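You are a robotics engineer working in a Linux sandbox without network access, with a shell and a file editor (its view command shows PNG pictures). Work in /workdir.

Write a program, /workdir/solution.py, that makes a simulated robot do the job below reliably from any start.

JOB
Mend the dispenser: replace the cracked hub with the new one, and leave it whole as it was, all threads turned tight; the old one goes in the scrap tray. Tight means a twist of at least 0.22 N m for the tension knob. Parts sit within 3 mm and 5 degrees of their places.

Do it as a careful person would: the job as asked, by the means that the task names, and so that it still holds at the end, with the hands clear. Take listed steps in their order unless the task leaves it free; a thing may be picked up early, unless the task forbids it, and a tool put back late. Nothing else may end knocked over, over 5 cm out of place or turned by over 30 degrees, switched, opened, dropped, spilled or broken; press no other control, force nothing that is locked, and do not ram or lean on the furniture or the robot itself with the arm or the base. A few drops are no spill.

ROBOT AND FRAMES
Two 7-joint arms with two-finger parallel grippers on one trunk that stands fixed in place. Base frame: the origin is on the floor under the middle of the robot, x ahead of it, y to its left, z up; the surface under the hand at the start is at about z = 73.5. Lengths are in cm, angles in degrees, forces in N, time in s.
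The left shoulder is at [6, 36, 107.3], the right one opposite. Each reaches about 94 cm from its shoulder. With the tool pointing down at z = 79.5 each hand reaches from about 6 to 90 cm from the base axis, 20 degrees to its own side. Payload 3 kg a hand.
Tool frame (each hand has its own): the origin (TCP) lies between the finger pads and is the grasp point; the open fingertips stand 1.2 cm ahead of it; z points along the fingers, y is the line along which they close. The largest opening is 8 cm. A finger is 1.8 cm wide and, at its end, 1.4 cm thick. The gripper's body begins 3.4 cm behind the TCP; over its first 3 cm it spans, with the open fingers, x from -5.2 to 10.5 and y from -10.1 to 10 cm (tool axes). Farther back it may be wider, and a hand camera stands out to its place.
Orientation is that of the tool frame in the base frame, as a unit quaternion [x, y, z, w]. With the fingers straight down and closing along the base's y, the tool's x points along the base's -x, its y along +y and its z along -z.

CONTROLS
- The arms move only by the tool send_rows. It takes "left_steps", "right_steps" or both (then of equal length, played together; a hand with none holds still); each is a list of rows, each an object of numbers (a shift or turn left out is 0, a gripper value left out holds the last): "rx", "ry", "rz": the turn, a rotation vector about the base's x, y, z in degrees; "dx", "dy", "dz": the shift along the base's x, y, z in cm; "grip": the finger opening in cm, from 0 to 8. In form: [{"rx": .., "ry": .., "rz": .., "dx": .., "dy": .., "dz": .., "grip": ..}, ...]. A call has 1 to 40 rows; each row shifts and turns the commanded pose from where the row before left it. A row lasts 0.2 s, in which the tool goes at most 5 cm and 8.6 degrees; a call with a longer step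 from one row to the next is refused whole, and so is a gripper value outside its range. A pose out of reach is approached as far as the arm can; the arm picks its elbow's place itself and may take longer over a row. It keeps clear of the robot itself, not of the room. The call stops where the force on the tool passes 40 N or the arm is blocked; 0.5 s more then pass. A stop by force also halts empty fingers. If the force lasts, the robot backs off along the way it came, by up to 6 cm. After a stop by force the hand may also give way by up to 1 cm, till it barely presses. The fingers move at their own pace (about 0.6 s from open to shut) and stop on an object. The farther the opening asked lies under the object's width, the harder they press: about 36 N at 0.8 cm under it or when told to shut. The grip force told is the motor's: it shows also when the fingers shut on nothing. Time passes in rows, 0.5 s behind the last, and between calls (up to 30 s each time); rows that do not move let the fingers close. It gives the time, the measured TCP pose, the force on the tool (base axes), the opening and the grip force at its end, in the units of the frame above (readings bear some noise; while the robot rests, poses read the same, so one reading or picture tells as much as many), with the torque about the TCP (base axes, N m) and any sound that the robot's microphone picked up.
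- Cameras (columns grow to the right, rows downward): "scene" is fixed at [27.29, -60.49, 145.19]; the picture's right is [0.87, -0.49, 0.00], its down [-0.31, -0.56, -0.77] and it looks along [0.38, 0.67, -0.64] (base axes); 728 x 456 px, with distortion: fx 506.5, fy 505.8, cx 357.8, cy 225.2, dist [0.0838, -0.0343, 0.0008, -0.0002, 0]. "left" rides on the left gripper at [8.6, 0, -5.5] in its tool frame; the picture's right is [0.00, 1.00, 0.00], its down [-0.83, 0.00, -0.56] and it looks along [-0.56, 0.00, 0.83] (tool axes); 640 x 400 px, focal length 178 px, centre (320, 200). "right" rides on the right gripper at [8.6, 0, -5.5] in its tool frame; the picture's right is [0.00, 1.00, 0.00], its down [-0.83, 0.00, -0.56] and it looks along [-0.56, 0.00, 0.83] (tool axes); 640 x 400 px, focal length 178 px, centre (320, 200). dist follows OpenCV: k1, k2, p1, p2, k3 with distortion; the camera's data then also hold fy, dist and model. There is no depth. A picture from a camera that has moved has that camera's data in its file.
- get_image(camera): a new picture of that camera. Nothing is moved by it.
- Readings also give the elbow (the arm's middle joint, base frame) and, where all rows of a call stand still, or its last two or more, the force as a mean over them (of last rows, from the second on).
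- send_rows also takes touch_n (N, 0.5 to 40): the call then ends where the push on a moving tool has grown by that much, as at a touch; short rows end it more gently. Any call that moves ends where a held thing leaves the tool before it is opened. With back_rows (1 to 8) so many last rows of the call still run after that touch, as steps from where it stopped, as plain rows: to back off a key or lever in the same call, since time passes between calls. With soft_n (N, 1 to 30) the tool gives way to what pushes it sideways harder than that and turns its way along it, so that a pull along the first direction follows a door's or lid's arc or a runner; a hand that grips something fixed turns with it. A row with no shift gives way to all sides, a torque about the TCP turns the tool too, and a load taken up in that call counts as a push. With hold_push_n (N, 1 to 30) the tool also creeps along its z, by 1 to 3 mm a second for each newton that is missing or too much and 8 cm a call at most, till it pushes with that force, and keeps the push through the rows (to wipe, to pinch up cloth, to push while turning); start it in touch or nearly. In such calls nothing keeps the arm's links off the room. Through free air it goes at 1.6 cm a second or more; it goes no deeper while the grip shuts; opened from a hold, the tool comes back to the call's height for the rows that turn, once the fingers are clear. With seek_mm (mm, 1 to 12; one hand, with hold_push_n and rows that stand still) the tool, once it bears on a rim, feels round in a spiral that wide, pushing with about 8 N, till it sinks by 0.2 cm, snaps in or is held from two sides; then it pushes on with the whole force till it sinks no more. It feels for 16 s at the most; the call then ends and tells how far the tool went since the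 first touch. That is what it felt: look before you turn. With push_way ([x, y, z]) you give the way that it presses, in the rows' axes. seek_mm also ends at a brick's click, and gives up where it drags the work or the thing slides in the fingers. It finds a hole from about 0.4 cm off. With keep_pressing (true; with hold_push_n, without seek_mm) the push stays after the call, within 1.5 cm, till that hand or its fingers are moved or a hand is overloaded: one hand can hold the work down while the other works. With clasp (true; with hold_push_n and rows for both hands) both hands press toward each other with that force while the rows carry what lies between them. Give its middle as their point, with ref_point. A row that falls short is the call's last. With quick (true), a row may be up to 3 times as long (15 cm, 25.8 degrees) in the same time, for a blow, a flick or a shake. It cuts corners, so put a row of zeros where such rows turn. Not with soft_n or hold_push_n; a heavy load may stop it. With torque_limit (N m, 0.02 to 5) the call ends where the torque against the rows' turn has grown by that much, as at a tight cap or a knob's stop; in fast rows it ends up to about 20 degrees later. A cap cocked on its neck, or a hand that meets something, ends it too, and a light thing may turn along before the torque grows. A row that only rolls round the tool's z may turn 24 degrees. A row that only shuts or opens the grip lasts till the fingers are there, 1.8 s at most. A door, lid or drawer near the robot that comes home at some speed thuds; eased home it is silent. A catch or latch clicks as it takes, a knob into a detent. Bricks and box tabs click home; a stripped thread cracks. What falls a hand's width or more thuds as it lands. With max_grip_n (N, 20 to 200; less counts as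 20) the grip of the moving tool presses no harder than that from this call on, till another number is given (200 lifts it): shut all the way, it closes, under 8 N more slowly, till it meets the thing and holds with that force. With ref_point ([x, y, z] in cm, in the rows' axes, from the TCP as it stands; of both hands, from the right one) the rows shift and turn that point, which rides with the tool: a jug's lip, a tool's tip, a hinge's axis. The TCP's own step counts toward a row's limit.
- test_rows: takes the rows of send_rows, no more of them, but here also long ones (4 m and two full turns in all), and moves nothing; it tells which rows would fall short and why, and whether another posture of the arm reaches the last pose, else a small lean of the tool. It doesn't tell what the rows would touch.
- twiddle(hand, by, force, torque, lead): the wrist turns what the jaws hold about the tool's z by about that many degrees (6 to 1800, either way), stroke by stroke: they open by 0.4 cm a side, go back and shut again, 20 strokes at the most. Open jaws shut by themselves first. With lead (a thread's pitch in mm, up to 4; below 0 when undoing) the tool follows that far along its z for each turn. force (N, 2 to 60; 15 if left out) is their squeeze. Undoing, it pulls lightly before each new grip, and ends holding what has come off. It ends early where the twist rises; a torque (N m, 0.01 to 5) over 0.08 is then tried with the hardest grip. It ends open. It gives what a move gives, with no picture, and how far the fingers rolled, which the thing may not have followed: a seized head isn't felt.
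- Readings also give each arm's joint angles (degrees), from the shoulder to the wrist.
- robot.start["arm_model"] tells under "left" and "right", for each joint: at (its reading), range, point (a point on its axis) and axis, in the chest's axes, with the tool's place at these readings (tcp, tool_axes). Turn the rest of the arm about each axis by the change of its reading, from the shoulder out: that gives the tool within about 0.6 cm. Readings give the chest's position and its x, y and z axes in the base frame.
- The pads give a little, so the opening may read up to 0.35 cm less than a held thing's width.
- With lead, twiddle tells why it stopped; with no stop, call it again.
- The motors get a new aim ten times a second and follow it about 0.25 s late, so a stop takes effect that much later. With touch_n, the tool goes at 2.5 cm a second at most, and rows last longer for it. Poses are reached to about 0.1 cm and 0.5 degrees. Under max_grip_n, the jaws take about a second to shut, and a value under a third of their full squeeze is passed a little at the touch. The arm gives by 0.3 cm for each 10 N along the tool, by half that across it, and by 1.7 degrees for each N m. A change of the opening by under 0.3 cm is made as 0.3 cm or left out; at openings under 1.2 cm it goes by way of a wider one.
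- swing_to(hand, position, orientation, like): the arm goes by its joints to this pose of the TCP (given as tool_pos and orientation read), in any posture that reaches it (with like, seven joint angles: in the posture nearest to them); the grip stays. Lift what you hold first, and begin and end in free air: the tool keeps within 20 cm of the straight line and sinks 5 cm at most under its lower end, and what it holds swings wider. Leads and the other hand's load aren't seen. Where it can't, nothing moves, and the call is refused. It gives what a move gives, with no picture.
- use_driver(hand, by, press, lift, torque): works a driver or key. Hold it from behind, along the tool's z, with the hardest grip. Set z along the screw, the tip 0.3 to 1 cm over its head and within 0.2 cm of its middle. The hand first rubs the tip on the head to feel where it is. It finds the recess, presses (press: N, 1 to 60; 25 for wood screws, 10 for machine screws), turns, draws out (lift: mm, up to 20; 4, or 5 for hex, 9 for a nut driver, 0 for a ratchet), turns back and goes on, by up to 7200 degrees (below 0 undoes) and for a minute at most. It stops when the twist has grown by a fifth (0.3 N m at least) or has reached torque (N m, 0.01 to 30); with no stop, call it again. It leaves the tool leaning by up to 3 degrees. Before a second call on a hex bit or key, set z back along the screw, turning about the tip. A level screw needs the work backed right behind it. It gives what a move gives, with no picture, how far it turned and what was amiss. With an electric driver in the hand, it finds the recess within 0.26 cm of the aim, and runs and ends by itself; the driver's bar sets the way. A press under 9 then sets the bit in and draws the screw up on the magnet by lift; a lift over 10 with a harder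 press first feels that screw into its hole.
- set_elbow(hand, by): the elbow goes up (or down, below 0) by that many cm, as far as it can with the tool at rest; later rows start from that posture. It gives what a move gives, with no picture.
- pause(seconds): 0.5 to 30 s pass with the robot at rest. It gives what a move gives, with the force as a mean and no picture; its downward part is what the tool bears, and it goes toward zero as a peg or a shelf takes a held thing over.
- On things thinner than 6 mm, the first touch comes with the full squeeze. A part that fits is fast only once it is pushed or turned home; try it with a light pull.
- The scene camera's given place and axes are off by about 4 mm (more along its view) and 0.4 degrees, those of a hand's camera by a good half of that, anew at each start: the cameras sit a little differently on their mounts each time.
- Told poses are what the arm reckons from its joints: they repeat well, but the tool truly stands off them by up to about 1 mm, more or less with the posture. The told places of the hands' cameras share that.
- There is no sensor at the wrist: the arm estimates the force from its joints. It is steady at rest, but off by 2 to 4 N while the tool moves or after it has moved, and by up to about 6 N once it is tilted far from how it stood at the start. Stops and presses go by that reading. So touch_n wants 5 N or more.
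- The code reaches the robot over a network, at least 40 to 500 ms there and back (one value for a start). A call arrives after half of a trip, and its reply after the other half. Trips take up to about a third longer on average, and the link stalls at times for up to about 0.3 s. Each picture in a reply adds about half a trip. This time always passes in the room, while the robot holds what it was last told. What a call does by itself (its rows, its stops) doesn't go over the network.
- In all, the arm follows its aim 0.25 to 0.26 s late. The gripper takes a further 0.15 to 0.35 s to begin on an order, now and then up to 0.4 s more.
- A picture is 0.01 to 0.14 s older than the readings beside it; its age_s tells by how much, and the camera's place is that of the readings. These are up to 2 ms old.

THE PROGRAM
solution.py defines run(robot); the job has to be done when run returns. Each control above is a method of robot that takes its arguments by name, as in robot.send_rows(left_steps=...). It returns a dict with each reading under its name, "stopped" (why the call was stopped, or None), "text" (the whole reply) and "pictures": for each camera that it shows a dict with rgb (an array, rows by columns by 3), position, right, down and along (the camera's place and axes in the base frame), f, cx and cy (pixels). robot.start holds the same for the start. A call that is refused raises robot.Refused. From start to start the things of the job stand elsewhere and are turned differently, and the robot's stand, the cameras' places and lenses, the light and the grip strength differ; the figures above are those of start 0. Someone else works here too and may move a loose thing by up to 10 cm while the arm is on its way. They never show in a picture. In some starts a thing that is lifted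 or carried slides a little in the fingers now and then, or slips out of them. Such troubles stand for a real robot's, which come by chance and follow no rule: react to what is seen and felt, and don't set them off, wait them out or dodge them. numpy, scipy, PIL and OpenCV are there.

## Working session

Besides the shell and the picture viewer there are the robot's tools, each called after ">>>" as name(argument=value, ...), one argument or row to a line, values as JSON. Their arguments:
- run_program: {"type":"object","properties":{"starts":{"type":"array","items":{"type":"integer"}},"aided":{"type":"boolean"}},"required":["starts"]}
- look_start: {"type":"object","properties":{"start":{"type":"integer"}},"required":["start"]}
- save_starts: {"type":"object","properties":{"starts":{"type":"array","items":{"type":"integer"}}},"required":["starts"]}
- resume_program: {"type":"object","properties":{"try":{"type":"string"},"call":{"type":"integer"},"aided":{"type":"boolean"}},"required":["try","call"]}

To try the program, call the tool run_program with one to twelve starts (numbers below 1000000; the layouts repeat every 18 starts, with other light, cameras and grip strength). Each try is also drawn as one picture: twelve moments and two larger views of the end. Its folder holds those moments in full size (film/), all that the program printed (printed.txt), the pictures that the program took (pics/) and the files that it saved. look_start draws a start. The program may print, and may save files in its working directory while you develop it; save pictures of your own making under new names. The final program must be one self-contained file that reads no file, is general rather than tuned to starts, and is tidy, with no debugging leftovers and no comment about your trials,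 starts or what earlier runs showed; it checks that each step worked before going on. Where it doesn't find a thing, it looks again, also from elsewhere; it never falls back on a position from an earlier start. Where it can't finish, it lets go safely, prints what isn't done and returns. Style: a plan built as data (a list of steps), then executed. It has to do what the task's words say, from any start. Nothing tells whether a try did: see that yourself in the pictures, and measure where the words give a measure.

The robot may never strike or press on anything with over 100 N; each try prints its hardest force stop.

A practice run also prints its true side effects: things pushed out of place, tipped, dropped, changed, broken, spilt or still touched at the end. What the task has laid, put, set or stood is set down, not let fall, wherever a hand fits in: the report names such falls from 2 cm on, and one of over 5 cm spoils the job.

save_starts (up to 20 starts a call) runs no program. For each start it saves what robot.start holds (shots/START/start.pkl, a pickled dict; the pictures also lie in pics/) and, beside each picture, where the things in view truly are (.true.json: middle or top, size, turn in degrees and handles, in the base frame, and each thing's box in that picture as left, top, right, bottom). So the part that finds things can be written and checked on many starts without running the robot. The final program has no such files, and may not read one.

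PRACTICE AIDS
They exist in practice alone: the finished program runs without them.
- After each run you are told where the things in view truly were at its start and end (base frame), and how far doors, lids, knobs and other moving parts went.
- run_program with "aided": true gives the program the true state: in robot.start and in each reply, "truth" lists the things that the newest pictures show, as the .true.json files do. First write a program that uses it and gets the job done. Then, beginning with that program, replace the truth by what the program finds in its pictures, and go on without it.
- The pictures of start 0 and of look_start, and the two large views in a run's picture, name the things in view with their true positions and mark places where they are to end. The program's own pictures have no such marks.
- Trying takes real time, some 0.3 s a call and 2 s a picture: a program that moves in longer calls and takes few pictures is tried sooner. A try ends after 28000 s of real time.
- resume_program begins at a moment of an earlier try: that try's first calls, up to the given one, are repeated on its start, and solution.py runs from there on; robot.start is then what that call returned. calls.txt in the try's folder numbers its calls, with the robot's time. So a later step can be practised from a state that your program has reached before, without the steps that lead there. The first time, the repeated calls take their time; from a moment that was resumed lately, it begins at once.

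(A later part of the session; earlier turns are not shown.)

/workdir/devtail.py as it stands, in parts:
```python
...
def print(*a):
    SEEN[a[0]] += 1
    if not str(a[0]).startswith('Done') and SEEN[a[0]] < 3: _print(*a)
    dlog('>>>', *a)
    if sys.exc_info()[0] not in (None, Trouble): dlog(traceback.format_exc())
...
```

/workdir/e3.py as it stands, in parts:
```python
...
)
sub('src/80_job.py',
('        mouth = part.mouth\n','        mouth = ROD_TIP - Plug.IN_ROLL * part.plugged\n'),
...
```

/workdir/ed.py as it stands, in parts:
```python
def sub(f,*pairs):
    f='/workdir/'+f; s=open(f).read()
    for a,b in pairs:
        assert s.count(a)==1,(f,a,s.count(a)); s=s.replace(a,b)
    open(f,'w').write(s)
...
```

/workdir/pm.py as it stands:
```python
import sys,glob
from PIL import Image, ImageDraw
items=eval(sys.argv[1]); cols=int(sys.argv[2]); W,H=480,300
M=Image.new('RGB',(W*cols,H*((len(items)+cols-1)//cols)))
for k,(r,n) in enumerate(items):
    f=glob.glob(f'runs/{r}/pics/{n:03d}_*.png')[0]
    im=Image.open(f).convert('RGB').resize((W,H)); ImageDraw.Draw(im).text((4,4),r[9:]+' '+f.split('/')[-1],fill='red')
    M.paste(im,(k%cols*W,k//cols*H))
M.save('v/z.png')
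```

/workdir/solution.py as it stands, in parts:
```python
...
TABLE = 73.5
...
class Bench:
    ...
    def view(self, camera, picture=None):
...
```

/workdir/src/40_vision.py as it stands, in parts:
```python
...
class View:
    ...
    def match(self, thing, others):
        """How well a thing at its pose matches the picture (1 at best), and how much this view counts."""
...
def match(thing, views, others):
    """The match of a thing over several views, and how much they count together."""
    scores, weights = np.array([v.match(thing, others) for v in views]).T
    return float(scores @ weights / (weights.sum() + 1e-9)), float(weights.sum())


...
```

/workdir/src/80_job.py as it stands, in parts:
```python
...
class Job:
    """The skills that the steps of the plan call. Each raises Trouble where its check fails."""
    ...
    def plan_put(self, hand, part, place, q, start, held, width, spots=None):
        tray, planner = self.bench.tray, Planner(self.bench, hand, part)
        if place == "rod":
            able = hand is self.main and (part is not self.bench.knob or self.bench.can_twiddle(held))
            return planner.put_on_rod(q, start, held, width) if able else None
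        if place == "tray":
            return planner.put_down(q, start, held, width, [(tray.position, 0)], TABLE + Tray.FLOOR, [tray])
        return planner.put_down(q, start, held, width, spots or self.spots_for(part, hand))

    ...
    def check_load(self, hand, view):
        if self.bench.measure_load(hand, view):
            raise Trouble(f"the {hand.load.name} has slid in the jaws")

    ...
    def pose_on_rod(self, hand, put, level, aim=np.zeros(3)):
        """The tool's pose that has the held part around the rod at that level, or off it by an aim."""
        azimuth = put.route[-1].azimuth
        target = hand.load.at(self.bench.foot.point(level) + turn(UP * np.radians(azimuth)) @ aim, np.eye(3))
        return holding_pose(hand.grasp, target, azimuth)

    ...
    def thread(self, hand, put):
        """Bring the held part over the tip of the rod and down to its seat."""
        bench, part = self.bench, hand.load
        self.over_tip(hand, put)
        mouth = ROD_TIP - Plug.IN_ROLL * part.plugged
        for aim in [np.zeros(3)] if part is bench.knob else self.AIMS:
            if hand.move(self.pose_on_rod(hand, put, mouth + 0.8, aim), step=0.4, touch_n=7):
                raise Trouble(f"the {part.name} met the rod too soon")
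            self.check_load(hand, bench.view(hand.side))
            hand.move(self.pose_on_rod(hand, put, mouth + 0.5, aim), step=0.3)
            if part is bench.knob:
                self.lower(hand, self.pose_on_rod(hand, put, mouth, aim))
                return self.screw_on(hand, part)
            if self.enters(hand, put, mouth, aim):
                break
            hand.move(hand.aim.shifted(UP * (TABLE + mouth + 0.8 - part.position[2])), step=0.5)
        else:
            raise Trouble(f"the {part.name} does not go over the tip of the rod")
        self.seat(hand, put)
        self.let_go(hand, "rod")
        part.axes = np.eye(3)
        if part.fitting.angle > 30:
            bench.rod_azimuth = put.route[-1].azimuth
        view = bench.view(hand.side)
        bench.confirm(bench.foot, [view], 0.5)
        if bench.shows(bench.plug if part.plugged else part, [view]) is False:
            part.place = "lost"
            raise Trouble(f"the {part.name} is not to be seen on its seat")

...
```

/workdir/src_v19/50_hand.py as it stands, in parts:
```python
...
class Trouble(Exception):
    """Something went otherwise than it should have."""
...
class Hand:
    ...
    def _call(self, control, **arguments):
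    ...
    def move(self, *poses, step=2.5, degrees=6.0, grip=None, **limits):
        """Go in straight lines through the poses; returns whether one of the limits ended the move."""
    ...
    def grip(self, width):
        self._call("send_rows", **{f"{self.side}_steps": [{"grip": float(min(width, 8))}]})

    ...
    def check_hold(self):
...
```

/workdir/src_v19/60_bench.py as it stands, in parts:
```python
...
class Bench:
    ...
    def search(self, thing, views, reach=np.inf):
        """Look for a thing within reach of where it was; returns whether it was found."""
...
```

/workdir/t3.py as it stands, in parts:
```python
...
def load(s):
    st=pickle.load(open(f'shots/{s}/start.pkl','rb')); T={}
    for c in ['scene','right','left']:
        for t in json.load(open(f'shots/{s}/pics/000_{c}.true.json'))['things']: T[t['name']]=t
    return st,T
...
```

View /workdir/runs/034_start4017/film.png

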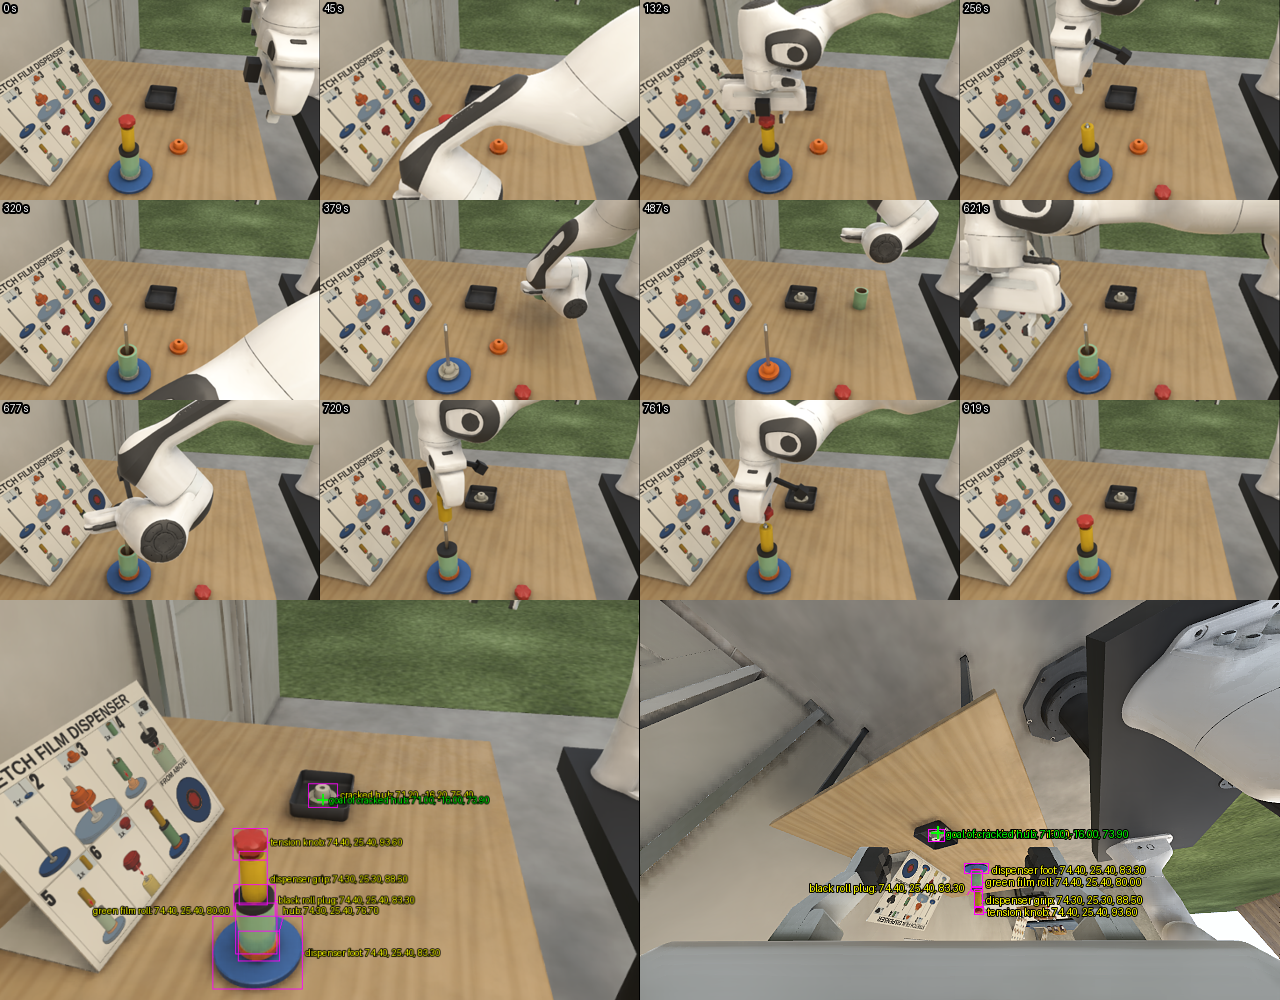

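```bash
cd /workdir && python3 pm.py "[('034_start4017',n) for n in (84,87,93,95,96,101,104,105,114,119,122,125)]" 3; sed -n 70,104p runs/034_start4017/calls.txt | tr '\n' ';'
```

```text
70 297.3 s send_rows;71 297.4 s get_image;72 300.0 s send_rows;73 302.1 s send_rows;74 303.8 s send_rows;75 312.1 s send_rows;76 312.2 s get_image;77 319.6 s send_rows;78 319.7 s get_image;79 319.9 s get_image;80 322.6 s send_rows;81 328.0 s send_rows;82 329.2 s send_rows;83 330.9 s send_rows;84 331.1 s get_image;85 332.4 s send_rows;86 336.1 s send_rows;87 336.3 s get_image;88 336.5 s get_image;89 336.7 s get_image;90 337.1 s get_image;91 337.4 s get_image;92 337.6 s get_image;93 344.9 s swing_to;94 345.1 s get_image;95 345.3 s get_image;96 348.1 s send_rows;97 348.3 s get_image;98 351.1 s send_rows;99 352.9 s send_rows;100 354.9 s send_rows;101 363.1 s send_rows;102 363.3 s get_image;103 372.9 s send_rows;104 373.1 s get_image;
```

View /workdir/v/z.png

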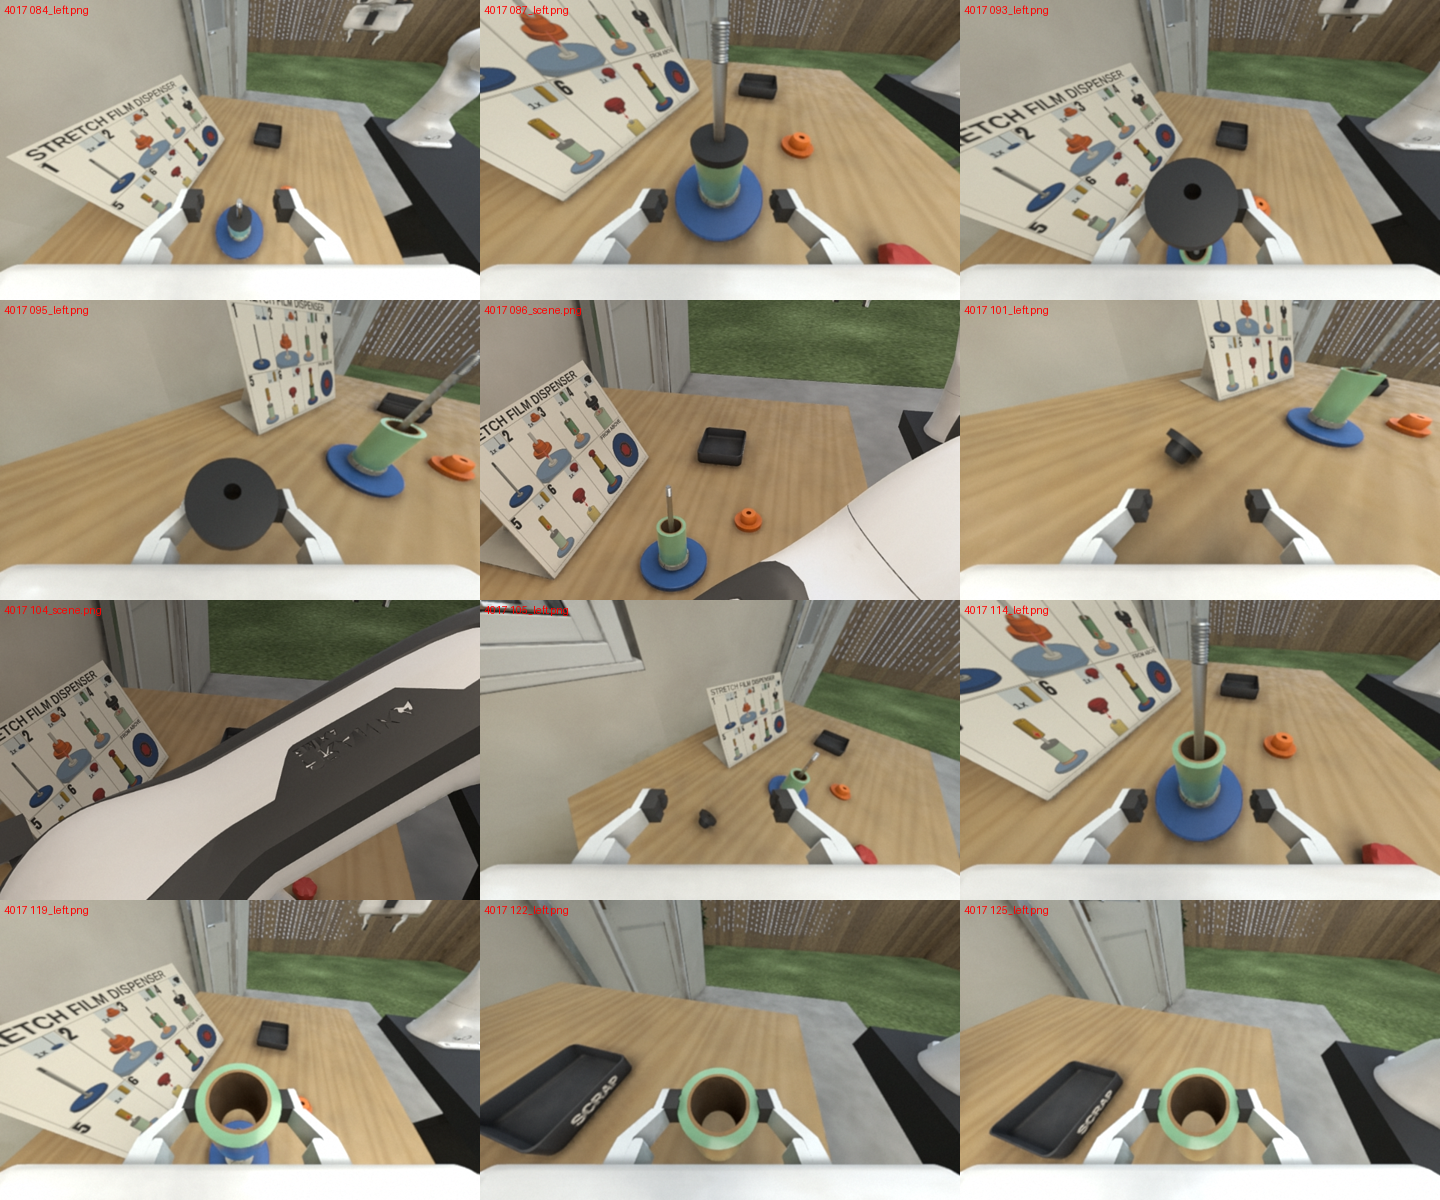

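```bash
cd /workdir && sed -n 100,220p src/60_bench.py | cut -c1-180; grep -n "def hold\b" -A75 src/50_hand.py | cut -d- -f2- | cut -c1-170; grep -n "class Plug" -A32 src/30_things.py | cut -d- -f2- | cut -c1-170;  grep -n "class Roll" -A22 src/30_things.py | cut -d- -f2- | cut -c1-170
```

```text
        if found is None:
            return False
        thing.adopt(found)
        thing.place, thing.inspected = found.place, False
        self.restack()
        if thing is self.roll:
            self.check_plug(views)
        return True

    def check_plug(self, views):
        """See whether the plug sits in the roll, and at which end."""
        roll, plug, before = self.roll, self.plug, self.plug.place
        beside = before == "table" and np.linalg.norm(plug.middle - roll.middle) < 7
        if before not in ("roll", "lost") and not beside:
            return
        plug.place = "roll"
        others = self.others(roll)
        ends = [settle(end, views, others) for end in [roll] + [roll.reversed()] * (roll.tilt > 10)]
        caps = [Thing(plug.name, "black", [Roll.CAP]).at(end.position, end.axes) for end in ends]
        scores, weights = np.array([match(cap, views, others) for cap in caps]).T
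        if scores.max() > 0.35 or weights.min() < 0.15 and before == "roll":
            roll.adopt(ends[np.argmax(scores)])
        else:
            plug.place = "table" if beside else "lost"
        self.restack()

    def review(self, views):
        """Follow up the things on the table that are no longer where they were; returns those that moved."""
        moved = []
        for thing in self.others(self.leaflet):
            if thing.place != "table":
                continue
            score, weight = match(thing, views, self.others(thing))
            before = thing.middle
            if weight > 0.3 and score < 0.45 and self.confirm(thing, views, blur=0.6) is False:
                self.search(thing, views, 14)
            if np.linalg.norm(thing.middle - before) > 1.5:
                print(f"The {thing.name} has been moved.")
                moved.append(thing)
        return moved

    def face(self, part, view):
        """What shows the pose of a held part best. The side of the roll mirrors the table, so that is its top."""
        if part is not self.roll or angle_between(part.axis, view.eye - part.point(part.height)) > 50:
            return part
        if part.plugged and part.is_bare(view):
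            self.plug.place = "lost"
            raise Trouble("the plug is no longer in the roll")
        return self.plug if part.plugged else part.rim()

    def measure_load(self, hand, view):
        """Find how the part sits in the jaws now; returns whether that has changed much.

        The cracked hub needs no exact aim and shows too poorly in the hand's shadow.
        """
        part, face, before = hand.load, self.face(hand.load, view), hand.grasp
        if part is self.scrap:
            return False
        fitted, share = fit_held(face, view, hand.pose)
        if share > 0.4:
            part.adopt(fitted.pose.outer(face.pose.inner(part.pose)))
            self.restack()
            hand.grasp = hand.pose.inner(part.pose)
        shift = np.linalg.norm(hand.grasp.position - before.position)
        return shift > 0.5 or angle_between(hand.grasp.axes[:, 2], before.axes[:, 2]) > 3

    def can_twiddle(self, held):
        """Whether the knob, held at that pose in the tool frame, would turn true with the wrist."""
        off = held.position + held.axes[:, 2] * self.knob.fitting.height
        return angle_between(held.axes[:, 2], -UP) < 4 and np.hypot(off[0], off[1]) < 0.22 and abs(off[2]) < 0.6


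113:    def hold(self, part, width):
        """Shut the jaws on a part that should be that wide."""
        self.grip(0)
        if abs(self.width - width) > 0.55:
            part.place = "lost"
            self.fail(self.pose, f"shut its jaws to {self.width:.1f} cm instead of {width:.1f} cm on the {part.name}")
        self.load, self.grasp, self.held_width = part, self.pose.inner(part.pose), self.width
        part.place = "hand"

    def check_hold(self):
        if self.load is None:
            return
        part = self.load
        part.adopt(self.pose.outer(self.grasp))
        if self.width < self.held_width - 1.2:
            self.load, part.place = None, "lost"
            raise Trouble(f"the {part.name} has slipped out of the jaws")

    def release(self, place):
        self.load.place, self.load = place, None
        self.grip(self.held_width + 2)


142:class Plug(Part):
    """The plug, whose cone can't be seen while it sits in the roll."""
    IN_ROLL = 5.6
    PROBES = (0.76, 0.86)  # beyond the bore of the roll, which is as dark as the plug

    def surfaces(self):
        return super().surfaces()[self.place in ("roll", "rod"):]


class Roll(Part):
    """The roll, whose outline takes in the plug while that sits in it."""
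    CAP, RIM = lathe((2.8, 7.6), (2.8, 8.6)), lathe((2.7, 7.5), (2.7, 7.6))
    CORE = 2.05
    plug = None

    @property
    def plugged(self):
        return self.plug.place == "roll"

    def rim(self):
        """Its upper end, which the plug covers."""
        return Thing(self.name, "green", [self.RIM], bore=self.CORE).at(self.position, self.axes)

    def is_bare(self, view):
        ring = lathe(((self.CORE + self.radius) / 2, self.height)) @ self.axes.T + self.position
        return view.sample(view.like("green"), view.project(ring)).mean() > 0.35

    def surfaces(self):
        return super().surfaces() + [self.CAP @ self.axes.T + self.position] * self.plugged


class Foot(Thing):
    ROD = lathe(*[(0.5, z) for z in np.linspace(1.2, ROD_TIP, 12)])[::4]
151:class Roll(Part):
    """The roll, whose outline takes in the plug while that sits in it."""
    CAP, RIM = lathe((2.8, 7.6), (2.8, 8.6)), lathe((2.7, 7.5), (2.7, 7.6))
    CORE = 2.05
    plug = None

    @property
    def plugged(self):
        return self.plug.place == "roll"

    def rim(self):
        """Its upper end, which the plug covers."""
        return Thing(self.name, "green", [self.RIM], bore=self.CORE).at(self.position, self.axes)

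    def is_bare(self, view):
        ring = lathe(((self.CORE + self.radius) / 2, self.height)) @ self.axes.T + self.position
        return view.sample(view.like("green"), view.project(ring)).mean() > 0.35

    def surfaces(self):
        return super().surfaces() + [self.CAP @ self.axes.T + self.position] * self.plugged


class Foot(Thing):
```

```bash
cd /workdir && grep -n "def make_things" -A45 src/30_things.py | cut -d- -f2- | cut -c1-190; grep -n "Grasp = " -B2 -A3 src/*.py | cut -c1-200; grep -n "def grasp_pose" -A14 src/*.py | cut -d- -f3- | cut -c1-170; python3 - <<'E'
from PIL import Image, ImageDraw
import glob,json
M=Image.new('RGB',(1500,1000)); k=0
for r,ns in [('034_start4017',(93,95,119)),('034_start4013',None),('034_start4014',None),('034_start4019',None)]:
    if ns is None:
        L=open(f'runs/{r}/calls.txt').read()
        fs=[f for f in sorted(glob.glob(f'runs/{r}/pics/*_left.png')) if 85<int(f.split('/')[-1][:3])<100]
        print(r,[f[-12:] for f in fs]); fs=fs[1:2]
    else: fs=[f'runs/{r}/pics/{n:03d}_left.png' for n in ns]
    for f in fs:
        im=Image.open(f).convert('RGB').crop((220,170,420,370)).resize((500,500),Image.BICUBIC); ImageDraw.Draw(im).text((4,4),r+f[-13:],fill='red')
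        M.paste(im,(k%3*500,k//3*500)); k+=1
M.save('v/z.png')
E
```

```text
223:def make_things():
    hub = [lathe((3, 0), (3, 1)), lathe((1.8, 1), (1.8, 2.2), (1.53, 3))], [(3, 0, 1), (1.8, 1, 3)], 0.58, (0, 125, 180)
    hub_handling = dict(seat=1.7, fitting=Grasp(67, 2.55, 0.45, 3.55), waists=[(0.5, 5.95), (2.4, 3.55)], leans=(9, 26, 42, 55, 105))
    knob_head = np.vstack([six_lobes((1.95, 1.1), (2.19, 1.33), (2.19, 2.44)), lathe((1.81, 2.72))])
    things = [
        Leaflet(),
        Foot("foot", "blue", [lathe((6.5, 0), (6.5, 1.0), (6.35, 1.2))], [(6.5, 0, 1.2), (0.5, 0, ROD_TIP)]),
        Tray("tray", "black", [rounded_box(14, 12, 3.5, 1.2)], spins=(0,)),
        Part("new hub", "orange", *hub, **hub_handling),
        Part("cracked hub", "grey", *hub, **hub_handling),
        Roll("roll", "film", [lathe((2.7, 0), (2.7, 7.6))], [(2.7, 0, 7.6)], 0.0, (0, 90),
             seat=2.7, fitting=Grasp(78, 6.4, 0.3, 5.3), waists=[(height, 5.3) for height in (1.3, 4.8, 6.3)]),
        Plug("plug", "dark", [lathe((1.53, 0), (1.8, 0.8), (1.8, 2)), lathe((2.8, 2), (2.8, 3))],
             [(1.8, 0, 2), (2.8, 2, 3)], 0.58, (0, 58, 180),
             seat=8.3, fitting=Grasp(67, 2.7, 0.45, 5.55), waists=[(0.5, 3.55), (2.5, 5.55)], leans=(10, 22, 76, 95)),
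        Part("grip", "yellow", [lathe((1.7, 0), (1.7, 7.5))], [(1.7, 0, 7.5)], 0.68, (0, 90),
             seat=11.3, fitting=Grasp(0, 6.2, 0, 3.35), waists=[(height, 3.35) for height in (1.1, 4.8, 6.4)]),
        Part("knob", "red", [lathe((1.17, 0), (1.17, 1.1)), knob_head],
             [(1.2, 0, 1.1), (2.2, 1.1, 2.7)], 0.0, (0, 47, 90, 180), (0, 20, 40),
             seat=18.8, fitting=Grasp(0, 2.3, 0, 4.1), waists=[(1.75, 4.1)], leans=(8, 18, 102)),
    ]
    things = {t.name: t for t in things}
    things["new hub"].place, things["plug"].place, things["roll"].plug = "table", "roll", things["plug"]
    return things


src/30_things.py-113-# how far ahead of the TCP that point lies, and the part's width there.
src/30_things.py-114-# Shut jaws that are to push it have a width of 0, and stand aside of that point by a shift.
src/30_things.py:115:Grasp = namedtuple("Grasp", "angle height ahead width aside", defaults=[(0, 0, 0)])
src/30_things.py-116-
src/30_things.py-117-
src/30_things.py-118-class Part(Thing):
src/70_planner.py:29:def grasp_pose(part, grasp, azimuth):
    """The tool's pose for a grasp, lifted where the hand would else meet the table."""
    axes = tool_axes(azimuth, grasp.angle - lean_towards(part, azimuth))
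    pose = Pose(part.point(grasp.height) + grasp.aside - axes[:, 2] * grasp.ahead, axes)
    return pose.shifted(UP * max(0, 0.17 - headroom(pose.place(hand_spheres(8)))))


def opening_for(grasp):
    return min(8, grasp.width + 3.5) if grasp.width else 0


def grasp_angle(held):
    """The angle between the fingers and the axis of a part that is held at a pose in the tool frame."""
    return np.degrees(np.arctan2(held.axes[0, 2], -held.axes[2, 2]))

034_start4013 ['087_left.png', '093_left.png', '095_left.png']
034_start4014 ['087_left.png', '093_left.png', '095_left.png']
034_start4019 ['087_left.png', '093_left.png', '095_left.png']
```

View /workdir/v/z.png

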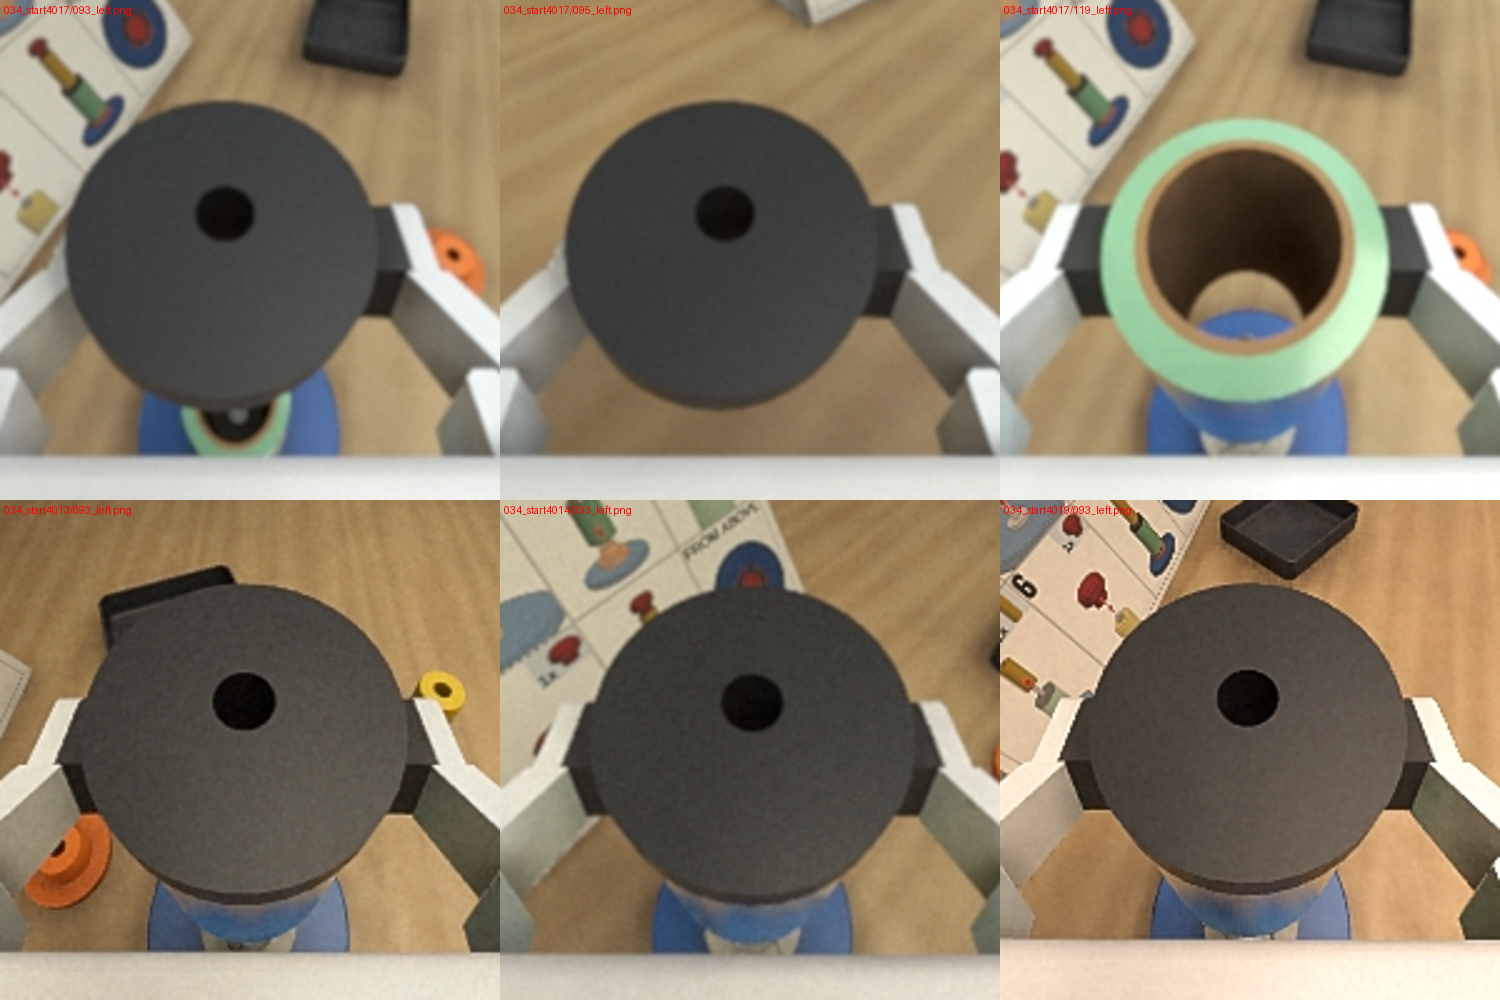

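```bash
cd /workdir && for f in runs/*/dev.txt; do if grep -q "roll has slipped\|roll did not stay\|no longer in the roll" $f; then echo "== $f"; grep -B3 -m2 "roll has slipped\|roll did not stay\|no longer in the roll" $f | grep -E "^#|>>>" | sed -E 's/\{.*\} -> \[([^]]*)\] F\[[^]]*\] Mz[^ ]*/[\1]/' | cut -c1-150 | tail -2; fi; done 2>/dev/null | tail -60; echo; grep -l "roll has slipped\|roll did not stay\|no longer in the roll" runs/02[7-9]*/printed.txt runs/03[34]*/printed.txt | while read f; do echo $f; grep "roll has slipped\|roll did not stay\|no longer in the roll" $f | cut -c1-120; done
```

```text
== runs/014_start11/dev.txt
#157 t484 pause l 0 [52.98, 38.16, 85.01] w0.0 
>>> While trying to fit the roll: the roll has slipped out of the jaws.
== runs/018_start39/dev.txt
#178 t494 pause l 0 [55.21, 12.31, 81.29] w0.0 
>>> While trying to fit the roll: the roll has slipped out of the jaws.
== runs/025_start51/dev.txt
#281 t735 send_rows l 5 [46.74, 5.69, 81.39] w5.17 
>>> While trying to fit the roll: the plug is no longer in the roll.
== runs/026_start66/dev.txt
#216 t592 pause l 0 [71.94, 50.98, 83.16] w0.0 
>>> While trying to fit the roll: the roll has slipped out of the jaws.

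runs/029_start2003/printed.txt
While trying to fit the roll: the plug is no longer in the roll.
runs/029_start2006/printed.txt
While trying to fit the roll: the roll has slipped out of the jaws.
runs/029_start2007/printed.txt
While trying to fit the roll: the roll has slipped out of the jaws.
While trying to fit the roll: the roll has slipped out of the jaws.
runs/034_start4017/printed.txt
While trying to lift off the roll with its plug: the roll did not stay where it was put.
runs/034_start4024/printed.txt
While trying to lift off the roll with its plug: the roll has slipped out of the jaws.
```

```bash
cd /workdir && sed -n 1,112p src/50_hand.py | cut -c1-170; cat inject.py | head -60
```

```text
# ---------------------------------------------------------------- driving a hand

class Trouble(Exception):
    """Something went otherwise than it should have."""


class Shortfall(Trouble):
    """An arm did not get as far as it was sent."""


class Hand:
    """One arm with its gripper, and the part that it holds.

    rest: the pose and posture in which it waits; shunned: poses at which it has failed;
    clear: whether its fingers are away from any part, so that it may rise straight up.
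    """

    CAMERA = Pose([8.56, 0, -5.47], np.column_stack([[0, 1, 0], unit([-0.8268, 0, -0.5625]), unit([-0.5625, 0, 0.8268])]))

    def __init__(self, robot, side):
        start = robot.start
        self.robot, self.side = robot, side
        self.arm = Arm(start["arm_model"][side], np.array(start["chest position"]), start["chest axes"])
        self._read(start)
        self.home, self.aim = self.q, self.pose
        self.rest, self.shunned = (self.pose, self.q), []
        self.load, self.grasp, self.held_width = None, None, 0.0
        self.parked, self.clear = False, True

    def _read(self, reply):
        self.q = np.array(reply[f"{self.side}_joint angles"])
        self.pose = Pose(reply[f"{self.side}_tool_pos"], Rotation.from_quat(reply[f"{self.side}_orientation"]).as_matrix())
        self.width = reply[f"{self.side}_gripper_width"]

    def _call(self, control, **arguments):
        try:
            reply = getattr(self.robot, control)(**arguments)
        except self.robot.Refused as refusal:
            self.aim = self.pose
            raise Trouble(f"{control} was refused: {refusal}") from None
        self._read(reply)
        self.parked = False
        shift, degrees = self.aim.distance_to(self.pose)
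        self.aim = self.pose if reply["stopped"] or shift > 0.2 or degrees > 1.2 else self.aim.towards(self.pose, 0.4)
        return reply

    def fail(self, pose, what, kind=Trouble):
        self.shunned.append(pose)
        raise kind(f"the {self.side} arm {what}")

    def spheres(self):
        return np.vstack([self.arm.body(self.q)[0], self.pose.place(hand_spheres(self.width))])

    def take_pose_from(self, picture):
        """The camera's told pose is steadier than the tool's reading."""
        self.pose = camera_pose(picture).outer(self.CAMERA.inner(Pose(np.zeros(3), np.eye(3))))
        self.aim = self.aim.towards(self.pose, 0.6)

    def move(self, *poses, step=2.5, degrees=6.0, grip=None, **limits):
        """Go in straight lines through the poses; returns whether one of the limits ended the move."""
        path, last = [], self.aim
        for pose in poses:
            path += [last] * (2 * bool(path)) + last.steps_to(pose, step, degrees)
            last = pose
        for first in range(0, len(path), 40):
            rows = []
            for pose in path[first:first + 40]:
                shift, spin = self.aim.way_to(pose)
                rows.append(dict(zip(("dx", "dy", "dz", "rx", "ry", "rz"), np.r_[shift, np.degrees(spin)].tolist())))
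                self.aim = pose
            if grip is not None:
                rows[0]["grip"] = float(min(grip, 8))
            stopped = self._call("send_rows", **{f"{self.side}_steps": rows}, **limits)["stopped"]
            if stopped and "left the tool" in stopped:
                self._call("pause", seconds=1)
                self.check_hold()
                raise Trouble(f"the load of the {self.side} hand has shifted")
            self.check_hold()
            if stopped:
                return True if limits else self.fail(self.pose, f"was {stopped}")
            shift, angle = self.pose.distance_to(pose)
            if shift > 1 or angle > 4:
                self.fail(pose, "fell short of its aim", Shortfall)
        return False

    def roll_to(self, wrist):
        """Roll the tool about its own axis until the last joint reads that angle."""
        by = np.radians(wrist - self.q[6]) * np.sign(self.arm.axes[6] @ self.arm.tool[:, 2])
        self.move(*[Pose(self.aim.position, self.aim.axes @ turn(UP * by * share)) for share in (0.5, 1)], degrees=8)

    def swing(self, pose, q):
        self.shunned.append(pose)
        stopped = self._call("swing_to", hand=self.side, position=pose.position.tolist(),
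                             orientation=Rotation.from_matrix(pose.axes).as_quat().tolist(), like=q.tolist())["stopped"]
        if stopped:
            raise Trouble(f"the {self.side} arm was {stopped}")
        self.shunned.pop()

    def press_and_turn(self, by, step, **limits):
        """Roll the tool about its own axis while it bears down; returns whether a limit ended that."""
        roll = dict(zip(("rx", "ry", "rz"), (self.aim.axes[:, 2] * np.copysign(step, by)).tolist()))
        rows = [{}] * 5 + [roll] * round(abs(by) / step)
        stopped = self._call("send_rows", **{f"{self.side}_steps": rows}, hold_push_n=20, **limits)["stopped"]
        self.aim = self.pose
        return bool(stopped)

    def twiddle(self, by, torque, lead):
        return self._call("twiddle", hand=self.side, by=by, force=30, torque=torque, lead=lead)

    def grip(self, width):
        self._call("send_rows", **{f"{self.side}_steps": [{"grip": float(min(width, 8))}]})


# ======== DEV: practice drops, to test the recovery
_lift = Job.lift
def lift(job, hand):
    _lift(job, hand); b = job.bench; part = hand.load
    if not hasattr(job, 'rng'):
        job.rng = np.random.default_rng(int(abs(hand.robot.start['left_tool_pos'][0]) * 1000) + SEED)
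        job.todo = list(job.rng.choice(WHICH, COUNT, replace=False))
    if part.name in job.todo and part.position[2] < TABLE + 8:
        job.todo.remove(part.name); rng = job.rng; b.restack()
        az = hand.aim.azimuth; tilt = angle_between(hand.aim.axes[:, 2], -UP); P = Planner(b, hand, part)
        for k in range(30):
            turn_by = rng.uniform(*SWING.get(part.name, (20, 60))) * (1 - k / 30)
            pose = Pose(hand.aim.position + UP * (rng.uniform(0, 2.5) + 2.5 * (part.name == 'new hub')), tool_axes(az, tilt + turn_by * (1 if tilt < 35 else -1)))
            route = [Pose.stack([p]) for p in (hand.aim, pose, pose.raised_to(HOVER))]
            if P.follow(hand.q, route, load=P.load_shape(hand.grasp))[1][0] < 3:
                hand.move(pose); break
        print(f'(practice drop of the {part.name}, turned {turn_by:.0f})')
        hand.grip(8); hand._call('pause', seconds=1.5); hand.load, part.place = None, 'lost'
        raise Trouble('dropped')
Job.lift = lift
SEED, COUNT, WHICH = 0, 2, ['new hub', 'roll', 'grip', 'knob']
SWING = {'new hub': (85, 110), 'roll': (15, 70), 'knob': (20, 80)}
```

```bash
cd /workdir && python3 - <<'E'
import glob,re,collections,numpy as np
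W=collections.defaultdict(list)
for f in glob.glob('runs/02[0-6]*/dev.txt')+glob.glob('runs/03*/dev.txt'):
    w=None; torod=None
    for l in open(f):
        m=re.match(r'#\d+ t.* w(-?[\d.]+) ',l)
        if m: w=float(m.group(1))
        m=re.search(r'plan_put \[.*?\] (.*?)->(\w+) cost',l)
        if m: torod=m.group(1) if m.group(2)=='rod' else None
        if 'measure_load' in l and torod and w>1: W[torod].append(w)
        if '>>>' in l: torod=None
for k,v in W.items(): print(k,len(v),np.percentile(v,[0,1,10,50,100]).round(2))
E
sed -n 118,141p src/30_things.py
```

```text
new hub 128 [3.39 3.39 3.43 3.52 3.57]
roll 414 [5.17 5.17 5.17 5.17 5.34]
plug 24 [5.26 5.26 5.26 5.41 5.48]
grip 114 [3.22 3.22 3.24 3.36 3.4 ]
knob 111 [4.08 4.08 4.09 4.14 4.21]
class Part(Thing):
    """A part that goes on the rod.

    seat: height of its underside over the table when fitted; fitting: the grasp that passes along the rod;
    waists: heights and widths at which it is taken when not upright; leans: tilts, besides its rests,
    at which it may be let go, as it then tips to the nearest rest; inspected: whether its rest is known for sure.
    """
    plugged = False

    def __init__(self, *shape, seat, fitting, waists, leans=()):
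        super().__init__(*shape)
        self.seat, self.fitting, self.waists, self.leans = seat, fitting, waists, self.rests + leans
        self.place, self.inspected = "rod", False

    def nearest_rest(self, tilt):
        return min(self.rests, key=lambda rest: abs(rest - tilt))

    def spheres(self):
        """Spheres in its own frame that cover it."""
        centres = np.vstack([lathe(*[(radius - 0.4, z) for z in np.linspace(low + 0.4, top - 0.4, int((top - low) / 1.5) + 2)])[::7]
                             for radius, low, top in self.solids])
        return np.column_stack([centres, np.full(len(centres), 0.5)])
```

```bash
cd /workdir && rm -rf src_v20 && cp -r src src_v20 && python3 - <<'E'
from ed import sub
sub('src/30_things.py',
('''    def nearest_rest(self, tilt):''','''    def fills(self, opening):
        """Whether jaws at that opening can be holding it for fitting. Where the roll slips out, they may close on its plug."""
        return opening > self.fitting.width - 0.55

    def nearest_rest(self, tilt):'''))
sub('src/50_hand.py',
('''    def check_hold(self):
        if self.load is None:''','''    def check_hold(self):
        """Raise Trouble where the jaws have run empty; the plug of a lost roll still counts as a load."""
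        if self.load is None:'''),
('''        if self.width < self.held_width - 1.2:''','''        if self.width < (3 if part.plugged else self.held_width - 1.2):'''))
sub('src/80_job.py',
('''            able = hand is self.main and (part is not''','''            able = hand is self.main and part.fills(width) and (part is not'''),
('''            self.check_load(hand, bench.view(hand.side))
            hand.move(self.pose_on_rod(hand, put, mouth + 0.5''','''            self.check_load(hand, bench.view(hand.side))
            if not part.fills(hand.width):
                raise Trouble(f"the jaws have closed too far to be holding the {part.name}")
            hand.move(self.pose_on_rod(hand, put, mouth + 0.5'''))
E
cat > inject3.py <<'E'


# ======== DEV: let the roll go while the plug stays in the jaws
def lose_roll(job, hand, when):
    if not hasattr(job, 'when'):
        job.when = WHEN[int(round(hand.robot.start['left_tool_pos'][0] * 100)) % len(WHEN)]
    if hand.load is job.bench.roll and hand.load.plugged and job.when == when:
        job.when = None
        hand.grip(OPEN); w = hand.width; hand._call('pause', seconds=0.5); hand.grip(0)
        print(f'(practice: roll let go {when}, opened to {w}, now {hand.width})')
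_lift = Job.lift
def lift(job, hand):
    low = hand.load.position[2] < TABLE + 1
    _lift(job, hand)
    if low: lose_roll(job, hand, 'table')
Job.lift = lift
_over = Job.over_tip
def over_tip(job, hand, put):
    _over(job, hand, put); lose_roll(job, hand, 'tip')
Job.over_tip = over_tip
_seat = Job.seat
def seat(job, hand, put):
    lose_roll(job, hand, 'rod'); _seat(job, hand, put)
Job.seat = seat
WHEN, OPEN = ['table', 'rod'], 5.5
E
./build.sh dev && cat inject3.py >> solution.py && cat lg.sh
```

```text
2100 solution.py
#!/bin/bash
# lg.sh run from-pattern count [skip]
f=runs/$1/dev.txt; n=$(grep -n -- "$2" $f | head -1 | cut -d: -f1)
tail -n +$n $f | grep -v "swing_to\|foot \[\|   shows" | sed 's/Mz\S* //; s/send_rows //; s/ the row.s line.*//; s/; the commanded.*//; s/\[0\.[0-9]s\] //; s/ \+/ /g; s/^#\([0-9]*\) t[0-9]* /\1 /; s/ {} -> / /; s/touch_n/t/' | cut -c1-150 | tail -n +${4:-1} | head -$3
```

>>> run_program(
  starts=[4013,4014,4018,4021],
)

```text
start 4013: the program ran to its end; ended at 754 s after 247 calls; force stops 0; side effects: none; picture: runs/035_start4013/film.png
truly, at the start (base frame, cm): dispenser foot middle [58.5, 6.0, 83.3], turned -84.0 degrees; hub middle [71.4, 2.4, 75.0], turned 49.0 degrees; green film roll middle [58.5, 6.0, 80.0], turned -84.0 degrees; black roll plug middle [58.5, 6.0, 83.3], turned -84.0 degrees; dispenser grip middle [58.5, 6.0, 88.5], turned -84.0 degrees; tension knob middle [58.5, 6.0, 93.6], turned -84.0 degrees; cracked hub middle [58.5, 6.0, 76.7], turned -84.0 degrees; scrap top [65.3, -16.6, 73.9], turned 21.0 degrees; scrap tray middle [65.3, -16.6, 75.2], turned 21.0 degrees
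truly, at the end (base frame, cm): dispenser foot middle [58.5, 6.0, 83.3], turned -86.0 degrees; hub middle [58.5, 6.0, 76.7], turned 33.0 degrees; green film roll middle [58.4, 6.0, 80.0], turned -123.0 degrees; black roll plug middle [58.4, 5.9, 83.3], turned -89.0 degrees; dispenser grip middle [58.4, 6.0, 88.5], turned -4.0 degrees; tension knob middle [58.5, 6.0, 93.6], turned -30.0 degrees; cracked hub middle [65.6, -15.9, 75.4], turned -82.0 degrees; scrap top [65.3, -16.6, 73.9], turned 21.0 degrees
(practice: roll let go table, opened to 5.51, now 0.0)
While trying to fit the roll: the roll has slipped out of the jaws.

start 4014: the program ran to its end; ended at 737 s after 246 calls; force stops 0; side effects: none; picture: runs/035_start4014/film.png
truly, at the start (base frame, cm): dispenser foot middle [68.9, 11.0, 83.3], turned -103.0 degrees; hub middle [59.4, -11.6, 75.0], turned 144.0 degrees; green film roll middle [68.9, 11.0, 80.0], turned -103.0 degrees; black roll plug middle [68.9, 11.0, 83.3], turned -103.0 degrees; dispenser grip middle [68.9, 11.0, 88.5], turned -103.0 degrees; tension knob middle [68.9, 11.0, 93.6], turned -103.0 degrees; cracked hub middle [68.9, 11.0, 76.7], turned -103.0 degrees; scrap top [61.0, -26.0, 73.9], turned -90.0 degrees; scrap tray middle [61.0, -26.0, 75.2], turned -90.0 degrees
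truly, at the end (base frame, cm): dispenser foot middle [68.9, 11.0, 83.3], turned -103.0 degrees; hub middle [68.9, 11.0, 76.7], turned 175.0 degrees; green film roll middle [69.0, 11.0, 80.0], turned -93.0 degrees; black roll plug middle [69.0, 11.0, 83.3], turned -52.0 degrees; dispenser grip middle [68.8, 11.0, 88.5], turned -6.0 degrees; tension knob middle [68.9, 11.0, 93.6], turned -43.0 degrees; cracked hub middle [60.7, -26.0, 75.4], turned -169.0 degrees; scrap top [61.0, -26.0, 73.9], turned -90.0 degrees
(practice: roll let go table, opened to 5.5, now 0.0)
While trying to fit the roll: the roll has slipped out of the jaws.

start 4018: the program ran to its end; ended at 721 s after 245 calls; force stops 0; side effects: none; picture: runs/035_start4018/film.png
truly, at the start (base frame, cm): dispenser foot middle [55.7, 17.2, 83.3], turned -76.0 degrees; hub middle [72.7, 7.3, 75.0], turned -127.0 degrees; green film roll middle [55.7, 17.2, 80.0], turned -76.0 degrees; black roll plug middle [55.7, 17.2, 83.3], turned -76.0 degrees; dispenser grip middle [55.7, 17.2, 88.5], turned -76.0 degrees; tension knob middle [55.7, 17.2, 93.6], turned -76.0 degrees; cracked hub middle [55.7, 17.2, 76.7], turned -76.0 degrees; scrap top [58.8, -5.5, 73.9], turned 167.0 degrees; scrap tray middle [58.8, -5.5, 75.2], turned 167.0 degrees
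truly, at the end (base frame, cm): dispenser foot middle [55.7, 17.2, 83.3], turned -70.0 degrees; hub middle [55.7, 17.1, 76.7], turned -166.0 degrees; green film roll middle [55.7, 17.1, 80.0], turned -78.0 degrees; black roll plug middle [55.7, 17.2, 83.3], turned -37.0 degrees; dispenser grip middle [55.7, 17.2, 88.5], turned 18.0 degrees; tension knob middle [55.7, 17.2, 93.6], turned -21.0 degrees; cracked hub middle [58.9, -5.3, 75.4], turned -104.0 degrees; scrap top [58.8, -5.5, 73.9], turned 167.0 degrees
(practice: roll let go table, opened to 5.5, now 0.0)
While trying to fit the roll: the roll has slipped out of the jaws.

start 4021: the program ran to its end; ended at 742 s after 245 calls; force stops 0; side effects: none; picture: runs/035_start4021/film.png
truly, at the start (base frame, cm): dispenser foot middle [64.2, 13.0, 83.3], turned -104.0 degrees; hub middle [79.3, 23.0, 75.0], turned 151.0 degrees; green film roll middle [64.2, 13.0, 80.0], turned -104.0 degrees; black roll plug middle [64.2, 13.0, 83.3], turned -104.0 degrees; dispenser grip middle [64.2, 13.0, 88.5], turned -104.0 degrees; tension knob middle [64.2, 13.0, 93.6], turned -104.0 degrees; cracked hub middle [64.2, 13.0, 76.7], turned -104.0 degrees; scrap top [66.0, -11.0, 73.9], turned -90.0 degrees; scrap tray middle [66.0, -11.0, 75.2], turned -90.0 degrees
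truly, at the end (base frame, cm): dispenser foot middle [64.3, 12.9, 83.3], turned -107.0 degrees; hub middle [64.3, 12.9, 76.7], turned 117.0 degrees; green film roll middle [64.3, 12.9, 80.0], turned -146.0 degrees; black roll plug middle [64.3, 12.9, 83.3], turned -107.0 degrees; dispenser grip middle [64.3, 12.9, 88.5], turned -12.0 degrees; tension knob middle [64.2, 12.9, 93.6], turned -48.0 degrees; cracked hub middle [66.7, -11.5, 75.4], turned -101.0 degrees; scrap top [66.0, -11.0, 73.9], turned -90.0 degrees
(practice: roll let go table, opened to 5.56, now 0.0)
While trying to fit the roll: the roll has slipped out of the jaws.
```

```bash
cd /workdir && grep -n "plug_rides_up\|practice\|fit the new hub\|fit the roll" runs/035_start4013/dev.txt | cut -c1-100; n=$(grep -n "practice" runs/035_start4013/dev.txt | head -1 | cut -d: -f1); sed -n "$((n-6)),$((n))p" runs/035_start4013/dev.txt | cut -c1-140; grep -A1 plug_rides_up runs/035_start4013/dev.txt | cut -c1-120
cat > solution.py <<'E'
def run(robot):
    for w in (5.3, 5.35, 5.4, 5.45, 5.5):
        r = robot.send_rows(left_steps=[{"grip": 4.9}, {"grip": w}, {"grip": 0}, {}, {}])
        print(w, r["left_gripper_width"], r["stopped"])
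        if r["left_gripper_width"] < 4.9: break
    robot.get_image(camera="left")
E
```

```text
146:>>> Done: fit the new hub.
160:>>> (practice: roll let go table, opened to 5.51, now 0.0)
161:>>> While trying to fit the roll: the roll has slipped out of the jaws.
194:   plug_rides_up [0.1s] False
196:   plug_rides_up [0.1s] False
198:   plug_rides_up [0.1s] False
206:>>> Done: fit the roll.
#137 t434 send_rows l 7 {'touch_n': 7} -> [58.89, 41.21, 79.97] F[-1.7, 1.2, 1.8] Mz-0.07 w7.97 
#138 t436 send_rows l 1 {} -> [58.89, 41.21, 79.97] F[-1.4, 1.0, 1.8] Mz-0.09 w5.21 
#139 t438 send_rows l 5 {} -> [58.8, 41.17, 84.96] F[-0.7, -0.3, -0.7] Mz-0.26 w5.21 
#140 t440 send_rows l 1 {} -> [58.81, 41.19, 84.97] F[-0.5, -0.2, 0.3] Mz-0.28 w5.51 
#141 t441 pause l 0 {'seconds': 0.5} -> [58.81, 41.19, 84.96] F[-0.8, -0.3, 0.3] Mz-0.26 w5.51 
#142 t442 send_rows l 1 {} -> [58.81, 41.19, 84.96] F[-0.8, -0.2, 0.2] Mz-0.26 w0.0 
>>> (practice: roll let go table, opened to 5.51, now 0.0)
   plug_rides_up [0.1s] False
#178 t514 send_rows l 7 {'touch_n': 6} -> [58.62, 6.58, 91.79] F[0.0, -1.2, 1.9] Mz-0.17 w5.2 
   plug_rides_up [0.1s] False
#180 t517 send_rows l 8 {'touch_n': 6} -> [58.65, 6.59, 90.6] F[-0.9, -0.4, 1.2] Mz-0.06 w5.2 
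   plug_rides_up [0.1s] False
#182 t521 send_rows l 15 {'touch_n': 13} -> [58.57, 6.49, 83.31] F[1.6, -0.4, 2.0] Mz-0.4 w5.2 
```

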